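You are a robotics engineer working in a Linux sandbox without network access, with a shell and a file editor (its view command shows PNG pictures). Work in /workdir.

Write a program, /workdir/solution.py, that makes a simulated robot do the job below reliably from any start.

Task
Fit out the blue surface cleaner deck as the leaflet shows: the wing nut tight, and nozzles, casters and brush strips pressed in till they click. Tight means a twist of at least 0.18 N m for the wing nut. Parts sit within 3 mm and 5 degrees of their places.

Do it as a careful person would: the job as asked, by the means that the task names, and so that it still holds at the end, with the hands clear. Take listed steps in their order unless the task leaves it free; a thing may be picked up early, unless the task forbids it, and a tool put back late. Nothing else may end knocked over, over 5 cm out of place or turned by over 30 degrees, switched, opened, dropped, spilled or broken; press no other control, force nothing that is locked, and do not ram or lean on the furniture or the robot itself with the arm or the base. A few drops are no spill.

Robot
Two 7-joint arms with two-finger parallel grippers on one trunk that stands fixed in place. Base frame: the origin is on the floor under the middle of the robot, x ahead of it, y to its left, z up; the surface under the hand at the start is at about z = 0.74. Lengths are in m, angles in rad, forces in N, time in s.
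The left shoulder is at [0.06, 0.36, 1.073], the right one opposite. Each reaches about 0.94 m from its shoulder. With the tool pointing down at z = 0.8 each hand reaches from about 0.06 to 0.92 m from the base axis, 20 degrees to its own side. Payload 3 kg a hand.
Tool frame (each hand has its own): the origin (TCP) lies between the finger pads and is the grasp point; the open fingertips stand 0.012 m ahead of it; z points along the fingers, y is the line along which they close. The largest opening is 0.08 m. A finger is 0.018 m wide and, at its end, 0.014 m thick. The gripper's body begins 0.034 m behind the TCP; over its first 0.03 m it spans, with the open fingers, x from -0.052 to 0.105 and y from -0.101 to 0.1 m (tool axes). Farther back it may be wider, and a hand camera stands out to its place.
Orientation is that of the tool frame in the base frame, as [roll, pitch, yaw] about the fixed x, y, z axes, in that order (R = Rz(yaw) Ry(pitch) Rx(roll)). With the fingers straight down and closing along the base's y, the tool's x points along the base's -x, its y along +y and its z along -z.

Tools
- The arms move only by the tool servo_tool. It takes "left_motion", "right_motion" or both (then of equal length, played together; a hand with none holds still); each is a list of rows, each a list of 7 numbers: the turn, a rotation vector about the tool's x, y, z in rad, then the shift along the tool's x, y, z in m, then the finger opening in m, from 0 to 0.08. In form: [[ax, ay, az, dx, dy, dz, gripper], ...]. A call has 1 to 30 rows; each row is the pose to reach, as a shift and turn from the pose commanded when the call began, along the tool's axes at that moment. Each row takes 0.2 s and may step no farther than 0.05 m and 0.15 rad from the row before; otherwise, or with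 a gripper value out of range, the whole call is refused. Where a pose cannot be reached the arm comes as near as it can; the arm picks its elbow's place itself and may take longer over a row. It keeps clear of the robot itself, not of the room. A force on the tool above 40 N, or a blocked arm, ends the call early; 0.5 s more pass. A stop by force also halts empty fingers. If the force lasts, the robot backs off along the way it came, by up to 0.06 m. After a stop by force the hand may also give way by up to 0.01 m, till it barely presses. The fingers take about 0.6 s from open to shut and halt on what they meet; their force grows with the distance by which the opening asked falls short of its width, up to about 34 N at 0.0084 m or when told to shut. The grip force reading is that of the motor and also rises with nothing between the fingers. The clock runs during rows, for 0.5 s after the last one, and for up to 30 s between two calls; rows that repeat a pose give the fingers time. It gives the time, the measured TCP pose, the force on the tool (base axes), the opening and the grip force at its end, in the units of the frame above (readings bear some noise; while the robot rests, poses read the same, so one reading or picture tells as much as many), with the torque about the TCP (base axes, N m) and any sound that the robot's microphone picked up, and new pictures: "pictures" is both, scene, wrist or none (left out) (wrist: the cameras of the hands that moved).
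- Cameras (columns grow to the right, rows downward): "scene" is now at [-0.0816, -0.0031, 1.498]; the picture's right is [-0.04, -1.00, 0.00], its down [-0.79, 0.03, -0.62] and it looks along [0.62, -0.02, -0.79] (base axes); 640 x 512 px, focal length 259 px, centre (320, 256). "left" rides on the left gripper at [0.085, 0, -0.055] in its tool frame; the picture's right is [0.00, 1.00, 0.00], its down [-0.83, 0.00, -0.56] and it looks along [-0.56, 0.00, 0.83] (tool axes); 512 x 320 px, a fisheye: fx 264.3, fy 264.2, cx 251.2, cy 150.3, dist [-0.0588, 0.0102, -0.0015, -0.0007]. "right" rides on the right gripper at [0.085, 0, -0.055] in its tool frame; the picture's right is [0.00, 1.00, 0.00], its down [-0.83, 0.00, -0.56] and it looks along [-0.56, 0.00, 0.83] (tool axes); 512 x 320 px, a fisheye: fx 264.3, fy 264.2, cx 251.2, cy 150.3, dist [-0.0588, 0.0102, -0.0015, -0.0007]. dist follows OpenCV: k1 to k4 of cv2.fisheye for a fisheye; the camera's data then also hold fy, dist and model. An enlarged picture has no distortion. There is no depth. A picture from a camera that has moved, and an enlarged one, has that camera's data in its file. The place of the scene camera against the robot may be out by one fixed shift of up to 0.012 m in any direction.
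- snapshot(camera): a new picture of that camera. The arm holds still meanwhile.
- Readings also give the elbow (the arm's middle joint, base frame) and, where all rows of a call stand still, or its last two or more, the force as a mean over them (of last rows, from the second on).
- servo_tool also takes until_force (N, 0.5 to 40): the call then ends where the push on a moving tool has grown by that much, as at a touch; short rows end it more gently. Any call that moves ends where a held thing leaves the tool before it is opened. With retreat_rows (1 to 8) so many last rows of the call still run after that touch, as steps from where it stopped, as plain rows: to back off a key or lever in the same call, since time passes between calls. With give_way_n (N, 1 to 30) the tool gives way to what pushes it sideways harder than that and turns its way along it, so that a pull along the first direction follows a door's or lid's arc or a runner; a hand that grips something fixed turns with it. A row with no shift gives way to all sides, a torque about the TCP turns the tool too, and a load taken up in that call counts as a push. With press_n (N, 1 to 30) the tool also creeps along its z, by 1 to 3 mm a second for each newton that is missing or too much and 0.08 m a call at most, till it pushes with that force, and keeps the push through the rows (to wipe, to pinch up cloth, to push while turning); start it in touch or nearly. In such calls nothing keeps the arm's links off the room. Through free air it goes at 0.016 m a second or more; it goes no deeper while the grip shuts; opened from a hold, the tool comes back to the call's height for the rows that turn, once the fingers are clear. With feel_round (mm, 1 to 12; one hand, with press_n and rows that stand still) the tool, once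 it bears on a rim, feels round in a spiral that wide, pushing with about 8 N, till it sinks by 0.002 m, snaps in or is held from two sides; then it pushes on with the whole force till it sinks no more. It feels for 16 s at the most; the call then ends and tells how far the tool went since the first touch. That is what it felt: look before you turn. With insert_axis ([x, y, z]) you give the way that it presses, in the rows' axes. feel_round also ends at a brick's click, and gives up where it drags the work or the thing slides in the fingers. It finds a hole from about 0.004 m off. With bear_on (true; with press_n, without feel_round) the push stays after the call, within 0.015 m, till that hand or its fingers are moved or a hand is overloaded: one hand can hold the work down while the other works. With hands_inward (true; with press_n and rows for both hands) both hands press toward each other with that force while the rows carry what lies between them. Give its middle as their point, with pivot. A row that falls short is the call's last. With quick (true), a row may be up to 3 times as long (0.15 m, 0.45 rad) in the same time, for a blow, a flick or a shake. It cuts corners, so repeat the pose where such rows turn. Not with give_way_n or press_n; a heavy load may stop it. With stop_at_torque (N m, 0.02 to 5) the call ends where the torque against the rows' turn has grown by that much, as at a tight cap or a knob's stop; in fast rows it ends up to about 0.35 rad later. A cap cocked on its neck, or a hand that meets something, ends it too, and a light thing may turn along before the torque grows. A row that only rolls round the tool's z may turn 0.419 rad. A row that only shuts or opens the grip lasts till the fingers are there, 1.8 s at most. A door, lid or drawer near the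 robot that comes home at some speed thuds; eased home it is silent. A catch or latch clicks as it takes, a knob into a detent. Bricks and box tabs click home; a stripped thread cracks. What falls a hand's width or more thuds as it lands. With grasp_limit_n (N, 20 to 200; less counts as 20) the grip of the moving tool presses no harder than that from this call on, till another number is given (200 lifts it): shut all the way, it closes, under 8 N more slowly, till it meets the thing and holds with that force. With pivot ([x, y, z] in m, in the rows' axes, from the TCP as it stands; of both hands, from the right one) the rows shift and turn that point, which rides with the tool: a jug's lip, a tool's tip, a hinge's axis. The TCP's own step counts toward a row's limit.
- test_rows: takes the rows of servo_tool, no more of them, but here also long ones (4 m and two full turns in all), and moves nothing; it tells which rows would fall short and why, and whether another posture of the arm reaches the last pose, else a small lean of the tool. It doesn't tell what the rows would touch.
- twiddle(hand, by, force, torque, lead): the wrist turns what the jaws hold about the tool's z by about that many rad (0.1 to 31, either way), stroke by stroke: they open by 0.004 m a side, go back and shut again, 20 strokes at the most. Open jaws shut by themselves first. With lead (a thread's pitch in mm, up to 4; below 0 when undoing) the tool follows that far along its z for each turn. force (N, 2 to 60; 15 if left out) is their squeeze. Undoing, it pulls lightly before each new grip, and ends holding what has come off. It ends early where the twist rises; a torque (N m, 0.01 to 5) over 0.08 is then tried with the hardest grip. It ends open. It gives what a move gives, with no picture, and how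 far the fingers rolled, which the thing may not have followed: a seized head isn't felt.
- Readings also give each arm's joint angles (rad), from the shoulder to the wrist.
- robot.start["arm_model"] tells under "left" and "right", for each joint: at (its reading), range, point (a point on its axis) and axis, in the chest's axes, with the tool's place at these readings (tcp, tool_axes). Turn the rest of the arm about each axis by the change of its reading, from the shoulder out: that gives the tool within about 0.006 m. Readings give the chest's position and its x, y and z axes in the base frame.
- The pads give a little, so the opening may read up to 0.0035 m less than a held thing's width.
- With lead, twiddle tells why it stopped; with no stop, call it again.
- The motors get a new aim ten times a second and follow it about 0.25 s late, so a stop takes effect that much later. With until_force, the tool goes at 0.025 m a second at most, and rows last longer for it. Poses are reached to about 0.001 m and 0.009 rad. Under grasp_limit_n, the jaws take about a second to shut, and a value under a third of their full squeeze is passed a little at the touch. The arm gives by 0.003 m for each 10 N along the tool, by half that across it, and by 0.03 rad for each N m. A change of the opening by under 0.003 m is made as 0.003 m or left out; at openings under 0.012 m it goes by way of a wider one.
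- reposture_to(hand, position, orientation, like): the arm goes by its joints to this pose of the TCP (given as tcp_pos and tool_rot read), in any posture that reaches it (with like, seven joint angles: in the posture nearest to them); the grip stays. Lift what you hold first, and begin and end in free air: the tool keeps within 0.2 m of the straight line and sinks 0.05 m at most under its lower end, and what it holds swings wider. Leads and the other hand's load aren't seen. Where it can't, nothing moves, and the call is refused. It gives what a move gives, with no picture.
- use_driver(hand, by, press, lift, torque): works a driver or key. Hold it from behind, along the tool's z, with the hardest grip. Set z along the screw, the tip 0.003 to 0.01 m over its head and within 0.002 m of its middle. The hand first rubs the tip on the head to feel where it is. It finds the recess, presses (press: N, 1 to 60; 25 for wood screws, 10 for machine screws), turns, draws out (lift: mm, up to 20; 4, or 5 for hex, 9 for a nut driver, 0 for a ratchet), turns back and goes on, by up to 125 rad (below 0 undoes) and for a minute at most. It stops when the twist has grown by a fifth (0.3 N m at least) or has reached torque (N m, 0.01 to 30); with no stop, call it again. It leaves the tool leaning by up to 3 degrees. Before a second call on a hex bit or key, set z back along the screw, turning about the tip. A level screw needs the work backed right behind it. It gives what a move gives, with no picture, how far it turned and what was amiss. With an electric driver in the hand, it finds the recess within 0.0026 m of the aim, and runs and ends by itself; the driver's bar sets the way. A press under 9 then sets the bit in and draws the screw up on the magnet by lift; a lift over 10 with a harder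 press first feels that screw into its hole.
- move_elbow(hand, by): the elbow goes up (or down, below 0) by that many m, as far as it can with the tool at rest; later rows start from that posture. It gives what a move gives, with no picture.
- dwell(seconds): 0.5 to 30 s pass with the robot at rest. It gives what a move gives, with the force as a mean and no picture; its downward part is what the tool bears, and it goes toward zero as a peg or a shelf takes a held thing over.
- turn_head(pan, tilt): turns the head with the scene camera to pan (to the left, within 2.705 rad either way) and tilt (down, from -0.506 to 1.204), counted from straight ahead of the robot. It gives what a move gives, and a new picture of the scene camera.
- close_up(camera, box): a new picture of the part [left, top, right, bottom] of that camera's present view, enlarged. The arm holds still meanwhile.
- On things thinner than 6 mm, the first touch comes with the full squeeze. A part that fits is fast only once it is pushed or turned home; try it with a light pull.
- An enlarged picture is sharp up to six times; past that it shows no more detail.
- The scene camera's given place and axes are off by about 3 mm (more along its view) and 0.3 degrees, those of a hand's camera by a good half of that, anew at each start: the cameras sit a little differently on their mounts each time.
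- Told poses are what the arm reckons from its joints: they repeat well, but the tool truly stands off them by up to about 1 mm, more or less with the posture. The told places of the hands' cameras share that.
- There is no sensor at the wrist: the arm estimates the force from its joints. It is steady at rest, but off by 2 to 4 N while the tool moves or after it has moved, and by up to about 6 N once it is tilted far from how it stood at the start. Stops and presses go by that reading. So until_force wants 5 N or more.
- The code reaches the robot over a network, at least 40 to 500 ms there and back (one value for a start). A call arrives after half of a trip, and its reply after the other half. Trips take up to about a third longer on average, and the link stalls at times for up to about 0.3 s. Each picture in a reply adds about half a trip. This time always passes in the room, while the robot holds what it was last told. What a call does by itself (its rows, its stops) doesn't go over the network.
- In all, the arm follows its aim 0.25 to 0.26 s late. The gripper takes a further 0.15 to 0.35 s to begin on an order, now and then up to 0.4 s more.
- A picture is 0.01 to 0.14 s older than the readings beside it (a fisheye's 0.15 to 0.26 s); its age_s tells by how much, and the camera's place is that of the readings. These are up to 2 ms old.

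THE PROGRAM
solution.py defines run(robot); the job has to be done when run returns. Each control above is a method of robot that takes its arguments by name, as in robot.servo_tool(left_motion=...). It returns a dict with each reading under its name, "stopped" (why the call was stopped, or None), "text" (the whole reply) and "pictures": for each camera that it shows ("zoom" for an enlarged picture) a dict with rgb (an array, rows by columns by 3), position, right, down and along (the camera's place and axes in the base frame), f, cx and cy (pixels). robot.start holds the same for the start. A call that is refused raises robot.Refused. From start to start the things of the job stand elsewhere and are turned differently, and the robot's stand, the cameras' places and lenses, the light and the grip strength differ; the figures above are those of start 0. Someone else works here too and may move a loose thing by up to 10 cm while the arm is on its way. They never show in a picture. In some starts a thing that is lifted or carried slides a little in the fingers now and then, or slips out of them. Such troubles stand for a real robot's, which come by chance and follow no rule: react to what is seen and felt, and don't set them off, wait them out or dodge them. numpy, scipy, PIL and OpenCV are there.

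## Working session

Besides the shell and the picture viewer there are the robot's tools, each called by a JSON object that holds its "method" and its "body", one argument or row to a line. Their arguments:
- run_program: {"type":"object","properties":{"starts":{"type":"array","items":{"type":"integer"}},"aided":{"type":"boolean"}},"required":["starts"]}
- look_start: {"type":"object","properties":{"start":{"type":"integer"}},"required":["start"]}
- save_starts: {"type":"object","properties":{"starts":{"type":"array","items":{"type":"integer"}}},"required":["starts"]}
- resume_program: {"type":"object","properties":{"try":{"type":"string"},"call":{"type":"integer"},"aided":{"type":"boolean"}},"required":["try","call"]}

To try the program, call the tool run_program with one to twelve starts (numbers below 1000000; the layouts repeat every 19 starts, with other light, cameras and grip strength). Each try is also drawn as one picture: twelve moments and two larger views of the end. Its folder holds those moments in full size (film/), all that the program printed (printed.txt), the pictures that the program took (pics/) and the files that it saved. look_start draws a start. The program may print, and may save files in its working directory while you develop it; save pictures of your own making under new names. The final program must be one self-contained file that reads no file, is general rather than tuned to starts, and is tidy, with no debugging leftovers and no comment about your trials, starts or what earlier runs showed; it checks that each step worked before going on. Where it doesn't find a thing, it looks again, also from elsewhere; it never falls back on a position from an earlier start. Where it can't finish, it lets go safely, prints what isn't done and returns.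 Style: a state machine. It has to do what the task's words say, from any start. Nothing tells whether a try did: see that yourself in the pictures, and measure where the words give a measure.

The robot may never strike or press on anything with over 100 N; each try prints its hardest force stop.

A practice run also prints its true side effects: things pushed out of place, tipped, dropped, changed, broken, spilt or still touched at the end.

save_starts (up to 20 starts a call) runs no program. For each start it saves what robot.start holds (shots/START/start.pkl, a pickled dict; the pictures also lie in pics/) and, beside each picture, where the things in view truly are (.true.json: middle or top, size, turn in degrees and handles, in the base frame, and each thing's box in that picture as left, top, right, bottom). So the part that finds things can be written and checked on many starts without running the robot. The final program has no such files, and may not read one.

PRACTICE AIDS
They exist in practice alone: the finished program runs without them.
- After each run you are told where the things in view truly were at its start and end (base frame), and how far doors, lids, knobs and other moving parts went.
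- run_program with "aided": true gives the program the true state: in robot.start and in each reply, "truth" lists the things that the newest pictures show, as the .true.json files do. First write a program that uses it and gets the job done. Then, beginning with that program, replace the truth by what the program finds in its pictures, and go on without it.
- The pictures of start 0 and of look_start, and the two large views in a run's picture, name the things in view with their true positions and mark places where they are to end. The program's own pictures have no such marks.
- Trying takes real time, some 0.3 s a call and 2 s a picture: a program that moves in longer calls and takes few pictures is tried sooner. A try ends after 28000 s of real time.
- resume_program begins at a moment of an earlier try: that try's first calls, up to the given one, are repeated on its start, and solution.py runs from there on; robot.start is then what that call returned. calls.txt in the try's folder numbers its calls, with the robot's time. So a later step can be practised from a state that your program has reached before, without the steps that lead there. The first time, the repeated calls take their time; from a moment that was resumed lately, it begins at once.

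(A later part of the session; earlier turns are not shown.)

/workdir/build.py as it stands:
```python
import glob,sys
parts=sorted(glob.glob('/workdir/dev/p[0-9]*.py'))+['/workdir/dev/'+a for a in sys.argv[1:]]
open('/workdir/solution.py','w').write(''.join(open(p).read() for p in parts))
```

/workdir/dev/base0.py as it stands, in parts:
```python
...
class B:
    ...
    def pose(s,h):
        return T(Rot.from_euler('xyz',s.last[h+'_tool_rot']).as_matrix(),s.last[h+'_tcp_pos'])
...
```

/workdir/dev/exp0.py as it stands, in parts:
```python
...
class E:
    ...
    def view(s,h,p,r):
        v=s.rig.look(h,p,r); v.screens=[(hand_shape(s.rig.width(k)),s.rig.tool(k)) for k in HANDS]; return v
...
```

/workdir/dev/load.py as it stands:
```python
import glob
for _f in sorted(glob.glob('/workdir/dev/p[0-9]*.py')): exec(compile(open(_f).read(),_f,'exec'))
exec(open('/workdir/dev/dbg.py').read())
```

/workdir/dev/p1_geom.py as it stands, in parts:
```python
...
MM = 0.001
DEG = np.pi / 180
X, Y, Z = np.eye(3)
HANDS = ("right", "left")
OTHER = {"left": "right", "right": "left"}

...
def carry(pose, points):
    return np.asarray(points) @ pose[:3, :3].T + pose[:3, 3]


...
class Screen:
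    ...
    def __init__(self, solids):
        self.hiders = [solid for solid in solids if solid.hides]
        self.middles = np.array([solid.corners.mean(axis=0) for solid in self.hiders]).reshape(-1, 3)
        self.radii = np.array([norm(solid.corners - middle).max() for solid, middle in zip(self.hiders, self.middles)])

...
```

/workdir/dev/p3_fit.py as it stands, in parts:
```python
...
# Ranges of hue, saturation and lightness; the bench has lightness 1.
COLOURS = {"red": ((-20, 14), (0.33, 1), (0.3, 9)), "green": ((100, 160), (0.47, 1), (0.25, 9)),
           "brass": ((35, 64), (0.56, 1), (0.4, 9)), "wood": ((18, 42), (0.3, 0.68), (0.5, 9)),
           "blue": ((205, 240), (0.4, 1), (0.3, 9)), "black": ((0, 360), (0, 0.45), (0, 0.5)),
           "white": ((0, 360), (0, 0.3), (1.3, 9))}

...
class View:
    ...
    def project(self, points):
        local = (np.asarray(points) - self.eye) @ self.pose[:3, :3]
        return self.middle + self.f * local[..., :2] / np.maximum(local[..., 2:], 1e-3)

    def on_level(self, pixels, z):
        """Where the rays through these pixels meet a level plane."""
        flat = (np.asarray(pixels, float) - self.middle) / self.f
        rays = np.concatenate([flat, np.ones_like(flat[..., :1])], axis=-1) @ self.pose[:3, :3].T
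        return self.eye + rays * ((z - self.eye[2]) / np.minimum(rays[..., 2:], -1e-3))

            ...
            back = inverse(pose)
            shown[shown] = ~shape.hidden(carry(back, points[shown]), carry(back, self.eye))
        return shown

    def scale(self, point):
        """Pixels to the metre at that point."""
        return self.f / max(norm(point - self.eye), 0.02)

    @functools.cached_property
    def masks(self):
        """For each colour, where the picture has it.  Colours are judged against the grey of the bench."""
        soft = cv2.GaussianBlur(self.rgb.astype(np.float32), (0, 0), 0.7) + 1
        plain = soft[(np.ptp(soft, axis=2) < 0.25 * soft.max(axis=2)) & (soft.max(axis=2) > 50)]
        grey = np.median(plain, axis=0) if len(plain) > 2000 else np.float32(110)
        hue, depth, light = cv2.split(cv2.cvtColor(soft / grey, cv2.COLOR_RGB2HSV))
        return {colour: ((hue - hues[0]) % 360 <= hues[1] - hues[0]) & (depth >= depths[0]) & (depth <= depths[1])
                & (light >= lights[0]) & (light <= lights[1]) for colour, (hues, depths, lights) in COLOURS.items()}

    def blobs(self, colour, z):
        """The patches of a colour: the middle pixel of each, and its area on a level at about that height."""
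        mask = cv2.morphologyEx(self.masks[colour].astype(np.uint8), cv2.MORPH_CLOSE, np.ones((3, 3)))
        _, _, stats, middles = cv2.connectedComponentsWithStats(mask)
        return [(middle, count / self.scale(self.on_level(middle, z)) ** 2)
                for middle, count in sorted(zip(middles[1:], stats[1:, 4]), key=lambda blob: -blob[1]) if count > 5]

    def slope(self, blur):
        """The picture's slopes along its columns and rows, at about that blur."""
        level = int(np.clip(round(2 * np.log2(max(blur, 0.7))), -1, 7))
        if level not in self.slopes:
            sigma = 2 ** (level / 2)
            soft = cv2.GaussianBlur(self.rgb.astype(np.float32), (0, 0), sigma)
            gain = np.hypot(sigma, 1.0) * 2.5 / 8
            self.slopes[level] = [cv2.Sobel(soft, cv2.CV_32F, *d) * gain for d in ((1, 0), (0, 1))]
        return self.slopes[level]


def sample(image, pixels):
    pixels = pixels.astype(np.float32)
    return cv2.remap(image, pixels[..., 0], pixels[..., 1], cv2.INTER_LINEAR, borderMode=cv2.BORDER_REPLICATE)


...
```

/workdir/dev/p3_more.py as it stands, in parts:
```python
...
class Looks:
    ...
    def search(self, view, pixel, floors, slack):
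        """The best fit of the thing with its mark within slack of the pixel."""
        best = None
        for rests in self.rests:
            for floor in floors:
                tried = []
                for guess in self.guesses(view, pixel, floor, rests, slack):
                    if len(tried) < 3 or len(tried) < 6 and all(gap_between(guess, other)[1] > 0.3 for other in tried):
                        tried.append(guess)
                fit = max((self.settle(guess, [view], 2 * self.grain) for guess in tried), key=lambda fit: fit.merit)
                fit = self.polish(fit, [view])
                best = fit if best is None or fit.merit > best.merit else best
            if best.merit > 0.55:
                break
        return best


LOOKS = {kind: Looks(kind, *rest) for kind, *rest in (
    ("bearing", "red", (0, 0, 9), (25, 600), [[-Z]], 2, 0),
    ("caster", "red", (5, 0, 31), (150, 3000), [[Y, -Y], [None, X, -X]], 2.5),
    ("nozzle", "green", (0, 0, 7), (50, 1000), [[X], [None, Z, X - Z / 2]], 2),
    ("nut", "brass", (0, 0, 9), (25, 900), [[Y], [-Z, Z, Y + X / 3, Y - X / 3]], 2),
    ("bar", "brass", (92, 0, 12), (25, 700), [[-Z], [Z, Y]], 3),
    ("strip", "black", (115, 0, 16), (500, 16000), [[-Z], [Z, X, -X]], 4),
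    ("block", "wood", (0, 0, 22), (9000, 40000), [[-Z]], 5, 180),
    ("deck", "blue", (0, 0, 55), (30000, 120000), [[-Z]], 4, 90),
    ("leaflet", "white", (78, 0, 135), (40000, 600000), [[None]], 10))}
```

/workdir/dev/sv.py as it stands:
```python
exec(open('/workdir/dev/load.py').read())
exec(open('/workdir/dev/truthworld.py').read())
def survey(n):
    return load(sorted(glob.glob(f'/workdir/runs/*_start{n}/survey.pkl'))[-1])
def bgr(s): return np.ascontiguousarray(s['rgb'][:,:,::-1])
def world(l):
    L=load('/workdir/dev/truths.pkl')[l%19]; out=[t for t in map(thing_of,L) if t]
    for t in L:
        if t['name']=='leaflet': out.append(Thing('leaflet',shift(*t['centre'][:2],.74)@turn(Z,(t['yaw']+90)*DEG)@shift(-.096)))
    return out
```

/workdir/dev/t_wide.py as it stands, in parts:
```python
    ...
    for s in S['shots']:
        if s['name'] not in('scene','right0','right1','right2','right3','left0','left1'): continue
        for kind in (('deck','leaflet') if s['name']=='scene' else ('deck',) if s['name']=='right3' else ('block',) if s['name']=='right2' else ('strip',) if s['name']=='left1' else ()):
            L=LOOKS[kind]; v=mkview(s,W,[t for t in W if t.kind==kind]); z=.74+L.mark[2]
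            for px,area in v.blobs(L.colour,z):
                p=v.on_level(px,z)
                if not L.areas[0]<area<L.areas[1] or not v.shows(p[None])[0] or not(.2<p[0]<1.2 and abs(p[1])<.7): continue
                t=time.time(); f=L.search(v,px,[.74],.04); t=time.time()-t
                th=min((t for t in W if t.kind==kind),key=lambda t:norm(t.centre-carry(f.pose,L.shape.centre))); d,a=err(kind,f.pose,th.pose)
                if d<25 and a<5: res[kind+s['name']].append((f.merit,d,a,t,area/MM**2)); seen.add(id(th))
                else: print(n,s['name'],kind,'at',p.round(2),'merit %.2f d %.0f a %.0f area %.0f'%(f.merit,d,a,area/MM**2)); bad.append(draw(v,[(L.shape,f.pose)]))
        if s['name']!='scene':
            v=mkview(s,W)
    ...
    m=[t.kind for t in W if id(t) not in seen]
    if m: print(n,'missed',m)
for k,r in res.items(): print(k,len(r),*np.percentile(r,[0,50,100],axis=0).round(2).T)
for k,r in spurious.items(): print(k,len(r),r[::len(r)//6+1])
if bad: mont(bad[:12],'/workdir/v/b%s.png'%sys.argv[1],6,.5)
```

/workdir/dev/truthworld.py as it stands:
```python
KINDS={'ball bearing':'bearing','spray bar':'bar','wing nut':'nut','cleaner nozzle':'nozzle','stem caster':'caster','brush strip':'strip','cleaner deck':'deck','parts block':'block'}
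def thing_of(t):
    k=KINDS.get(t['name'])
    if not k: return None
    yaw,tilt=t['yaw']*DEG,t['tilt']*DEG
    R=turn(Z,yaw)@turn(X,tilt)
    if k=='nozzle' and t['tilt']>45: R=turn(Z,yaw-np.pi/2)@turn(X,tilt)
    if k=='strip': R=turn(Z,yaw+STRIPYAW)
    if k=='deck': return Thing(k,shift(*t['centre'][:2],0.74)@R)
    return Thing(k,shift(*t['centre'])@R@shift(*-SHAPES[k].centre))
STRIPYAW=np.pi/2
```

View /workdir/v/a.png

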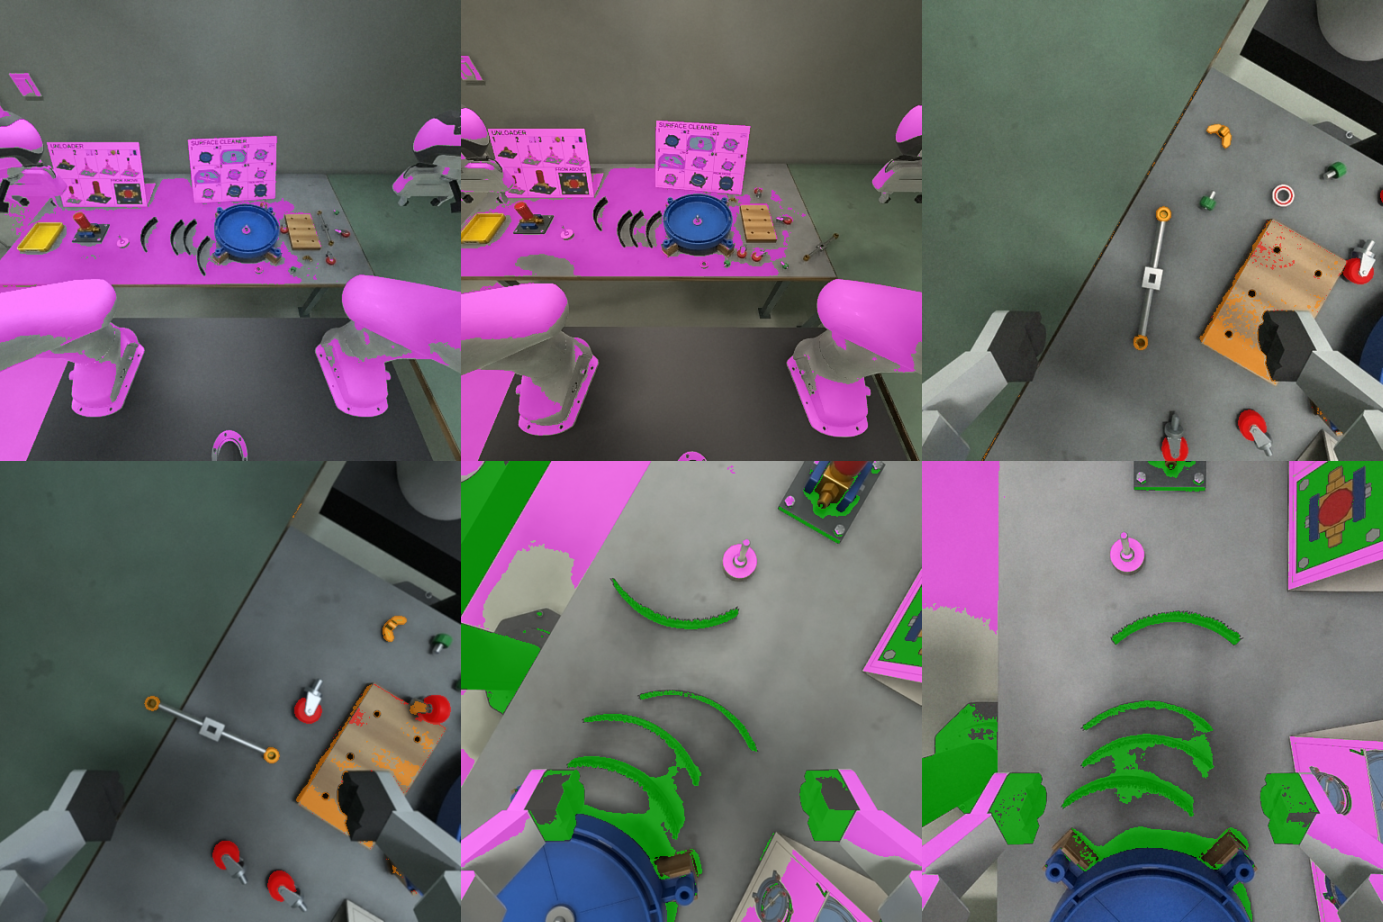

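```bash
cd /workdir; python - <<'EOF'
s=open('dev/p3_fit.py').read()
a=s.index("    @functools.cached_property"); b=s.index("    def slope(self")
s=s[:a]+'''    @functools.cached_property
    def masks(self):
        """For each colour, where the picture has it.  Colours are judged against the grey of the bench."""
        soft = cv2.GaussianBlur(self.rgb.astype(np.float32), (0, 0), 0.7) + 1
        width, height = self.size // 5
        inner = soft[height:-height, width:-width]
        plain = inner[(np.ptp(inner, axis=2) < 0.2 * inner.max(axis=2)) & (inner.max(axis=2) > 50)]
        grey = np.median(plain, axis=0) if len(plain) > 2000 else np.float32(110)
        hue, depth, light = cv2.split(cv2.cvtColor(soft / grey, cv2.COLOR_RGB2HSV))
        masks = {colour: ((hue - hues[0]) % 360 <= hues[1] - hues[0]) & (depth >= depths[0]) & (depth <= depths[1])
                 & (light >= lights[0]) & (light <= lights[1]) for colour, (hues, depths, lights) in COLOURS.items()}
        widest = int(min(0.055 * self.scale(self.on_level(self.size / 2, TABLE)), 250))
        masks["black"] &= light < 0.58 * cv2.morphologyEx(light, cv2.MORPH_CLOSE, np.ones((widest, widest)))
        return masks

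    def outline(self, shape, pose, grow=0.0):
        """The pixels that a thing covers."""
        mask = np.zeros(self.size[::-1], np.uint8)
        for solid in shape.solids:
            corners = carry(pose, solid.corners)
            if ((corners - self.eye) @ self.pose[:3, 2]).min() > 0.01:
                cv2.fillConvexPoly(mask, cv2.convexHull(np.round(self.project(corners)).astype(np.int32)), 1)
        return cv2.distanceTransform(1 - mask, cv2.DIST_L2, 3) <= grow * self.scale(self.on_level(self.size / 2, TABLE))

    def blobs(self, colour, z, skip=False):
        """The patches of a colour, large ones first: the middle pixel of each, and its area at about that height."""
        mask = (self.masks[colour] & ~np.asarray(skip)).astype(np.uint8)
        _, _, stats, middles = cv2.connectedComponentsWithStats(cv2.morphologyEx(mask, cv2.MORPH_CLOSE, np.ones((3, 3))))
        return [(middle, count / self.scale(self.on_level(middle, z)) ** 2)
                for middle, count in sorted(zip(middles[1:], stats[1:, 4]), key=lambda blob: -blob[1]) if count > 5]

'''+s[b:]
s=s.replace('"red": ((-20, 14)','"red": ((-20, 10)').replace('"wood": ((18, 42), (0.3, 0.68), (0.5, 9))','"wood": ((12, 44), (0.16, 0.68), (0.5, 9))').replace('(0, 0.45), (0, 0.5))','(0, 0.45), (0, 0.6))').replace("(1.3, 9)","(1.25, 9)")
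open('dev/p3_fit.py','w').write(s)
s=open('dev/p1_geom.py').read()
s=s.replace("X, Y, Z = np.eye(3)\n","X, Y, Z = np.eye(3)\nTABLE = 0.74\n")
s=s.replace("        self.hiders = [solid for solid in solids if solid.hides]","        self.solids, self.hiders = solids, [solid for solid in solids if solid.hides]")
open('dev/p1_geom.py','w').write(s)
s=open('dev/p3_more.py').read()
s=s.replace('''        return best

''','''        return best

    def spill(self, pose, view):
        """How much of the thing's surroundings has its colour too."""
        around = view.outline(self.shape, pose, 3 * self.grain) & ~view.outline(self.shape, pose, self.grain)
        return view.masks[self.colour][around].sum() / max(around.sum(), 1)

''',1)
s=s.replace('(40000, 600000)','(40000, 300000)').replace('(9000, 40000)','(6000, 45000)')
open('dev/p3_more.py','w').write(s)
s=open('dev/t_wide.py').read()
s=s.replace("('scene','right0'","('scene0','right0'").replace("=='scene'","=='scene0'").replace("!='scene'","!='scene0'")
s=s.replace("for px,area in v.blobs(L.colour,z):","skip=np.any([v.outline(a,b,.012) for a,b in v.screens],axis=0) if kind=='strip' else False\n            for px,area in v.blobs(L.colour,z,skip):")
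s=s.replace("[.74],.04)","[.74],.06); sp=L.spill(f.pose,v)").replace("(f.merit,d,a,t,area/MM**2)","(f.merit,sp,d,a,t,area/MM**2)")
s=s.replace("else: print(n,s['name'],kind,'at',p.round(2),'merit %.2f d %.0f a %.0f area %.0f'%(f.merit,d,a,area/MM**2))","elif f.merit>.55: print(n,s['name'],kind,'at',p.round(2),'merit %.2f spill %.2f seen %.2f d %.0f a %.0f area %.0f'%(f.merit,sp,f.seen,d,a,area/MM**2))")
s=s.replace("r[::len(r)//6+1]","r[::len(r)//3+1]").replace("print(n,'missed',m)","print(n,'missed',*m,end='; ')")
open('dev/t_wide.py','w').write(s)
EOF
(python dev/t_wide.py 190 191 192 193 194 195 196 197 198 > /tmp/f1.txt 2>&1 &  python dev/t_wide.py 199 200 201 202 203 204 205 206 207 208 > /tmp/f2.txt 2>&1; wait); cat /tmp/f1.txt /tmp/f2.txt
```

```text
190 scene0 leaflet at [0.84 0.6  0.88] merit 1.00 spill 0.02 seen 0.70 d 652 a 5 area 103799
190 left1 strip at [0.74 0.49 0.76] merit 0.56 spill 0.15 seen 0.58 d 281 a 75 area 3958
190 left1 strip at [0.56 0.06 0.76] merit 0.60 spill 0.11 seen 0.73 d 83 a 43 area 933
190 left1 strip at [0.45 0.24 0.76] merit 0.83 spill 0.01 seen 1.00 d 10 a 5 area 511
190 missed bearing strip; 191 missed strip; 192 left1 strip at [0.74 0.44 0.76] merit 0.55 spill 0.16 seen 0.57 d 347 a 125 area 3963
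192 left1 strip at [0.24 0.07 0.76] merit 0.80 spill 0.14 seen 0.51 d 218 a 91 area 1418
192 missed strip; 193 left1 strip at [0.6  0.54 0.76] merit 0.58 spill 0.07 seen 0.75 d 304 a 87 area 4575
193 left1 strip at [0.61 0.02 0.76] merit 0.72 spill 0.06 seen 1.00 d 18 a 8 area 1270
193 left1 strip at [0.34 0.14 0.76] merit 0.63 spill 0.01 seen 0.79 d 254 a 89 area 847
193 missed caster; 194 scene0 leaflet at [1.04 0.63 0.88] merit 1.00 spill 0.21 seen 0.77 d 595 a 12 area 136255
194 left1 strip at [0.97 0.52 0.76] merit 0.63 spill 0.18 seen 0.82 d 246 a 92 area 14148
194 missed leaflet; 195 left1 strip at [0.24 0.07 0.76] merit 0.68 spill 0.09 seen 0.51 d 280 a 92 area 509
195 missed strip; 196 left1 strip at [0.93 0.57 0.76] merit 0.63 spill 0.16 seen 0.82 d 255 a 89 area 14494
196 left1 strip at [0.4  0.21 0.76] merit 0.71 spill 0.08 seen 0.61 d 302 a 89 area 1037
196 missed bearing leaflet; 197 left1 strip at [0.49 0.65 0.76] merit 0.62 spill 0.09 seen 0.64 d 239 a 86 area 2356
197 missed bearing; 198 scene0 leaflet at [0.93 0.62 0.88] merit 1.00 spill 0.08 seen 0.75 d 614 a 10 area 123650
198 left1 strip at [0.88 0.52 0.76] merit 0.61 spill 0.16 seen 0.84 d 252 a 91 area 14864
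198 left1 strip at [0.63 0.06 0.76] merit 0.58 spill 0.09 seen 0.79 d 76 a 41 area 1373
198 left1 strip at [0.38 0.18 0.76] merit 0.58 spill 0.11 seen 0.48 d 225 a 90 area 559
198 missed strip leaflet; deckscene0 9 [0.38 0.66 0.73] [0.   0.   0.04] [3.67 5.34 9.11] [0.11 0.28 0.98] [0.54 0.65 0.71] [52321.05 53741.59 57011.59]
leafletscene0 6 [0.74 0.9  0.99] [0.   0.   0.02] [ 3.36  8.19 14.85] [0.   0.37 0.92] [0.27 0.29 0.31] [ 69680.93  93635.16 105746.43]
blockright2 9 [0.62 0.74 0.85] [0. 0. 0.] [0.36 1.38 2.63] [0.04 0.12 0.37] [0.29 0.33 0.35] [24117.96 25614.32 30791.81]
deckright3 9 [0.42 0.49 0.53] [0. 0. 0.] [0.49 1.24 1.87] [0.01 0.08 0.5 ] [0.6  0.64 0.73] [54123.05 58588.91 66548.51]
stripleft1 39 [0.83 0.96 0.99] [0.   0.   0.08] [0.36 1.72 9.56] [0.01 0.23 4.98] [0.56 0.64 0.73] [ 713.95 2046.09 3834.63]
bearing 8 [(190, 'right3', 0.27, -0.12, 28), (192, 'right3', 0.25, -0.0, 31), (198, 'right3', 0.28, -0.09, 30)]
nut 7 [(194, 'left1', 0.26, 0.57, 869), (196, 'left1', 0.28, 0.6, 56), (198, 'left1', 0.28, 0.59, 55)]
bar 4 [(194, 'left1', 0.28, 0.59, 46), (196, 'left1', 0.24, 0.62, 30)]
199 left1 strip at [0.55 0.64 0.76] merit 0.57 spill 0.07 seen 0.75 d 288 a 86 area 4983
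199 missed strip; 200 scene0 leaflet at [0.82 0.6  0.88] merit 0.83 spill 0.00 seen 0.69 d 773 a 0 area 95498
200 left1 strip at [0.55 0.59 0.76] merit 0.63 spill 0.07 seen 0.75 d 274 a 94 area 6152
200 left1 strip at [0.56 0.07 0.76] merit 0.59 spill 0.13 seen 0.56 d 189 a 35 area 1071
201 left1 strip at [0.61 0.11 0.76] merit 0.83 spill 0.23 seen 0.47 d 157 a 153 area 907
201 missed strip; 202 left1 strip at [0.53 0.12 0.76] merit 0.88 spill 0.07 seen 0.76 d 39 a 21 area 3427
202 left1 strip at [0.55 0.59 0.76] merit 0.56 spill 0.07 seen 0.74 d 250 a 86 area 4737
202 left1 strip at [0.56 0.07 0.76] merit 0.75 spill 0.16 seen 0.58 d 67 a 6 area 1259
202 missed bearing strip leaflet; 203 left1 strip at [0.61 0.12 0.76] merit 0.60 spill 0.10 seen 0.78 d 76 a 41 area 1184
204 left1 strip at [0.7  0.53 0.76] merit 0.59 spill 0.16 seen 0.74 d 305 a 90 area 4347
204 missed strip; 205 left1 strip at [0.61 0.12 0.76] merit 0.76 spill 0.06 seen 0.85 d 38 a 18 area 1181
205 missed strip; 206 scene0 leaflet at [0.95 0.59 0.87] merit 1.00 spill 0.03 seen 0.67 d 650 a 2 area 91708
206 left1 strip at [0.87 0.52 0.76] merit 0.65 spill 0.20 seen 0.79 d 338 a 89 area 14699
206 left1 strip at [0.63 0.06 0.76] merit 0.61 spill 0.02 seen 0.64 d 91 a 4 area 909
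206 missed strip; 207 left1 strip at [0.56 0.59 0.76] merit 0.62 spill 0.08 seen 0.75 d 247 a 86 area 5848
207 left1 strip at [0.56 0.06 0.76] merit 0.80 spill 0.07 seen 0.88 d 39 a 20 area 911
207 missed bearing; 208 left1 strip at [0.7  0.53 0.76] merit 0.65 spill 0.09 seen 0.70 d 261 a 92 area 4455
208 missed bearing strip; deckscene0 10 [0.61 0.68 0.8 ] [0. 0. 0.] [ 1.92  6.39 12.24] [0.04 0.19 0.76] [0.6  0.64 0.76] [51934.82 53450.2  55216.94]
leafletscene0 9 [0.78 0.94 1.  ] [0.   0.   0.06] [ 0.69  6.8  12.21] [0.01 0.31 0.88] [0.24 0.27 0.31] [ 82884.32  98743.85 115695.37]
blockright2 10 [0.66 0.75 0.83] [0.   0.   0.04] [0.18 1.69 2.07] [0.05 0.13 0.59] [0.28 0.31 0.4 ] [23713.49 25058.34 28415.57]
deckright3 10 [0.4  0.47 0.53] [0. 0. 0.] [0.23 1.51 2.66] [0.01 0.07 0.22] [0.57 0.61 0.69] [51231.54 57829.84 60451.83]
stripleft1 40 [0.87 0.96 1.  ] [0.   0.   0.03] [0.44 2.44 6.81] [0.02 0.36 3.36] [0.55 0.65 0.75] [ 670.78 2125.84 4147.44]
bearing 11 [(200, 'right2', 0.25, -0.23, 47), (201, 'right3', 0.27, -0.1, 27), (205, 'right3', 0.24, -0.11, 32)]
nut 3 [(206, 'left1', 0.26, 0.57, 824), (206, 'left1', 0.24, 0.61, 39)]
bar 2 [(206, 'left1', 0.28, 0.59, 58), (206, 'left1', 0.24, 0.61, 39)]
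```

```bash
cd /workdir/dev; wc -l p*.py exp*.py feas*.py sv.py build.py; cat build.py; cat p1_geom.py
```

```text
  239 p1_geom.py
  122 p2_shapes.py
  171 p3_fit.py
  118 p3_more.py
  109 p4_arm.py
  104 p5_rig.py
  163 p6_room.py
  198 p7_plan.py
  109 exp0.py
   30 exp1.py
   21 exp1_keep.py
   60 exp2.py
   14 feas.py
   67 feas2.py
   10 sv.py
 1535 total
"""Fits out the surface cleaner deck as its leaflet shows.

Order: bearing, spray bar, wing nut, two nozzles, four casters, four brush strips.
Things are found by colour and placed by fitting their shapes to the edges in
enlarged hand camera pictures.  A planner picks grips that clear the bench, and
stands lying parts upright by passing them from one hand to the other.  The job
itself is the state machine in the class Job at the end of the file.

Lengths are in m, except in the drawings of the shapes, which are in mm.
"""
import functools
import itertools

import cv2
import numpy as np
from scipy.spatial import ConvexHull, cKDTree
from scipy.spatial.transform import Rotation

MM = 0.001
DEG = np.pi / 180
X, Y, Z = np.eye(3)
TABLE = 0.74
HANDS = ("right", "left")
OTHER = {"left": "right", "right": "left"}


# ---------------------------------------------------------------- poses

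def frame(rot=None, pos=(0, 0, 0)):
    pose = np.eye(4)
    if rot is not None:
        pose[:3, :3] = rot
    pose[:3, 3] = pos
    return pose


def shift(x=0.0, y=0.0, z=0.0):
    return frame(None, (x, y, z))


def turn(axis, angle):
    return frame(cv2.Rodrigues(np.asarray(axis, float) * angle)[0])


def turn_about(point, rotvec):
    rot = cv2.Rodrigues(np.asarray(rotvec, float))[0]
    return frame(rot, point - rot @ point)


def inverse(pose):
    out = np.zeros_like(pose)
    rot = np.swapaxes(pose[..., :3, :3], -1, -2)
    out[..., :3, :3] = rot
    out[..., :3, 3] = -(rot @ pose[..., :3, 3:])[..., 0]
    out[..., 3, 3] = 1
    return out


def carry(pose, points):
    return np.asarray(points) @ pose[:3, :3].T + pose[:3, 3]


def rotvec_of(pose):
    return Rotation.from_matrix(pose[..., :3, :3]).as_rotvec()


def yaw_of(pose):
    return np.arctan2(pose[1, 0], pose[0, 0])


def norm(v):
    return np.linalg.norm(v, axis=-1)


def unit(v):
    v = np.asarray(v, float)
    return v / np.maximum(norm(v), 1e-12)[..., None]


def heading(angle):
    return np.array([np.cos(angle), np.sin(angle), 0.0])


def angle_between(a, b):
    return np.arccos(np.clip(np.sum(unit(a) * unit(b), axis=-1), -1, 1))


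def swing(a, b):
    """The shortest turn that takes direction a to direction b."""
    axis = np.cross(a, b)
    if norm(axis) < 1e-9:
        axis = np.cross(a, X if abs(a[0]) < 0.9 else Y)
    return turn(unit(axis), angle_between(a, b))


def gap_between(a, b):
    """Distance and angle between two poses."""
    return norm(a[:3, 3] - b[:3, 3]), norm(rotvec_of(inverse(a) @ b))


def blend(a, b, share):
    pose = a @ turn(rotvec_of(inverse(a) @ b), share)
    pose[:3, 3] = a[:3, 3] + share * (b[:3, 3] - a[:3, 3])
    return pose


def thin_out(points, spacing):
    """One of the points for each cube of that size."""
    return points[np.unique(np.floor(points / spacing).astype(int), axis=0, return_index=True)[1]]


DOWN = frame(np.diag([-1.0, 1.0, -1.0]))


# ---------------------------------------------------------------- shapes

def lathe(profile, sides=36):
    """Corners of a turned solid about z; the profile lists (radius, z)."""
    angles = (np.arange(sides) + 0.5) * 2 * np.pi / sides
    return np.array([[r * np.cos(a), r * np.sin(a), z] for r, z in profile for a in angles])


def cuboid(xs, ys, zs):
    return np.array([[x, y, z] for x in xs for y in ys for z in zs], float)


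def plate(outline, ys):
    """Corners of a flat solid; the outline lists (x, z)."""
    return np.array([[x, y, z] for x, z in outline for y in ys], float)


def line(start, end, normal, dark=(0, 0, 0)):
    """A straight edge on a face with that normal; dark points to its darker side, where that is known."""
    return [np.array([start, end, normal, dark], float)]


def arc(radius, z, normal=(0, 1), dark=(0, 0), span=(0, 2 * np.pi), pieces=36):
    """An edge round z; normal and dark are given as (outward, upward)."""
    angles = np.linspace(*span, pieces + 1)
    lines = []
    for a, b in zip(angles, angles[1:]):
        axes = np.array([heading((a + b) / 2), Z])
        lines += line(radius * heading(a) + z * Z, radius * heading(b) + z * Z, normal @ axes, dark @ axes)
    return lines


def moved(pose, lines):
    return [np.vstack([carry(pose, rows[:2]), rows[2:] @ pose[:3, :3].T]) for rows in lines]


class Solid:
    """A convex piece of a thing.  Drawn pieces give edges to fit; painted ones bear the thing's colour."""

    def __init__(self, corners, painted=False, drawn=True, hides=True):
        self.hull = ConvexHull(np.asarray(corners, float) * MM)
        self.corners = self.hull.points[self.hull.vertices]
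        self.planes = np.unique(np.round(self.hull.equations, 7), axis=0)
        self.painted, self.drawn, self.hides = painted, drawn, hides

    def holds(self, points, depth):
        return (points @ self.planes[:, :3].T + self.planes[:, 3]).max(axis=1) < -depth

    def edges(self):
        hull = self.hull
        for i, neighbours in enumerate(hull.neighbors):
            for k, j in enumerate(neighbours):
                a, b = hull.equations[i, :3], hull.equations[j, :3]
                if i < j and a @ b < 0.9999:
                    p, q = hull.points[np.delete(hull.simplices[i], k)]
                    yield p, q, a, b

    def skin(self, spacing):
        points = []
        for a, b, c in self.hull.points[self.hull.simplices]:
            n = int(max(norm(b - a), norm(c - a), norm(c - b)) / spacing) + 1
            i, j = np.nonzero(np.add.outer(np.arange(n + 1), np.arange(n + 1)) <= n)
            points.append(a + np.outer(i / n, b - a) + np.outer(j / n, c - a))
        return np.concatenate(points)

    def blocks(self, points, eye):
        """Which points this solid hides from the eye."""
        height = points @ self.planes[:, :3].T + self.planes[:, 3] + 0.15 * MM
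        climb = (eye @ self.planes[:, :3].T + self.planes[:, 3]) - height
        with np.errstate(divide="ignore", invalid="ignore"):
            crossing = -height / climb
        enter = np.where(climb < 0, crossing, 0).max(axis=1)
        leave = np.where(climb > 0, crossing, 1).min(axis=1)
        return np.maximum(enter, 0) < np.minimum(leave, 1)


class Screen:
    """Solids that hide what lies behind them."""

    def __init__(self, solids):
        self.solids, self.hiders = solids, [solid for solid in solids if solid.hides]
        self.middles = np.array([solid.corners.mean(axis=0) for solid in self.hiders]).reshape(-1, 3)
        self.radii = np.array([norm(solid.corners - middle).max() for solid, middle in zip(self.hiders, self.middles)])

    def hidden(self, points, eye):
        blocked, ahead = np.zeros(len(points), bool), self.middles - eye
        crossed = np.sum(ahead ** 2, axis=1) - (unit(points - eye) @ ahead.T) ** 2 < self.radii ** 2
        for solid, near in zip(self.hiders, crossed.T):
            if near.any():
                blocked[near] |= solid.blocks(points[near], eye)
        return blocked


class Shape(Screen):
    """A rigid thing: convex solids, further lines that show on it, a cloud of surface points and spots of paint."""

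    def __init__(self, solids, lines=(), step=1.0, spacing=2.5, bulk=None, paint=()):
        super().__init__(solids)
        edges = [(p, q, a, b, np.zeros(3), a @ b < 0.93) for s in solids if s.drawn for p, q, a, b in s.edges()]
        edges += [(p * MM, q * MM, n, n, dark, True) for p, q, n, dark in lines]
        rows = []
        for p, q, a, b, dark, crease in edges:
            count = max(1, round(norm(q - p) / (step * MM)))
            for share in (np.arange(count) + 0.5) / count:
                rows.append([*(p + share * (q - p)), *unit(q - p), *a, *b, *dark, crease, norm(q - p) / count])
        rows = np.array(rows).reshape(-1, 17)
        for solid in self.hiders:
            rows = rows[~solid.holds(rows[:, :3], 0.2 * MM)]
        self.points, self.along, self.face_a, self.face_b, self.dark = np.split(rows[:, :15], 5, axis=1)
        self.crease, self.weight = rows[:, 15] > 0, rows[:, 16] / (step * MM)
        bulk = bulk or solids
        self.corners = np.concatenate([s.corners for s in bulk])
        self.cloud = thin_out(np.concatenate([s.skin(spacing * MM * 0.7) for s in bulk]), spacing * MM)
        self.centre = (self.corners.min(axis=0) + self.corners.max(axis=0)) / 2
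        self.radius = norm(self.corners - self.centre).max()
        paint = [np.reshape(paint, (-1, 3)) * MM] + [s.skin(self.radius / 16) for s in solids if s.painted]
        self.paint = thin_out(np.concatenate(paint), self.radius / 12)
        self.paint = self.paint[::len(self.paint) // 250 + 1]

    def visible(self, eye):
        """Numbers of the edge samples that show from an eye in the shape's own frame."""
        sight = eye - self.points
        a, b = np.sum(sight * self.face_a, axis=1) > 0, np.sum(sight * self.face_b, axis=1) > 0
        shown = np.nonzero((a != b) | (a & self.crease))[0]
        return shown[~self.hidden(self.points[shown], eye)]wc: build.py: No such file or directory
cat: build.py: No such file or directory
```

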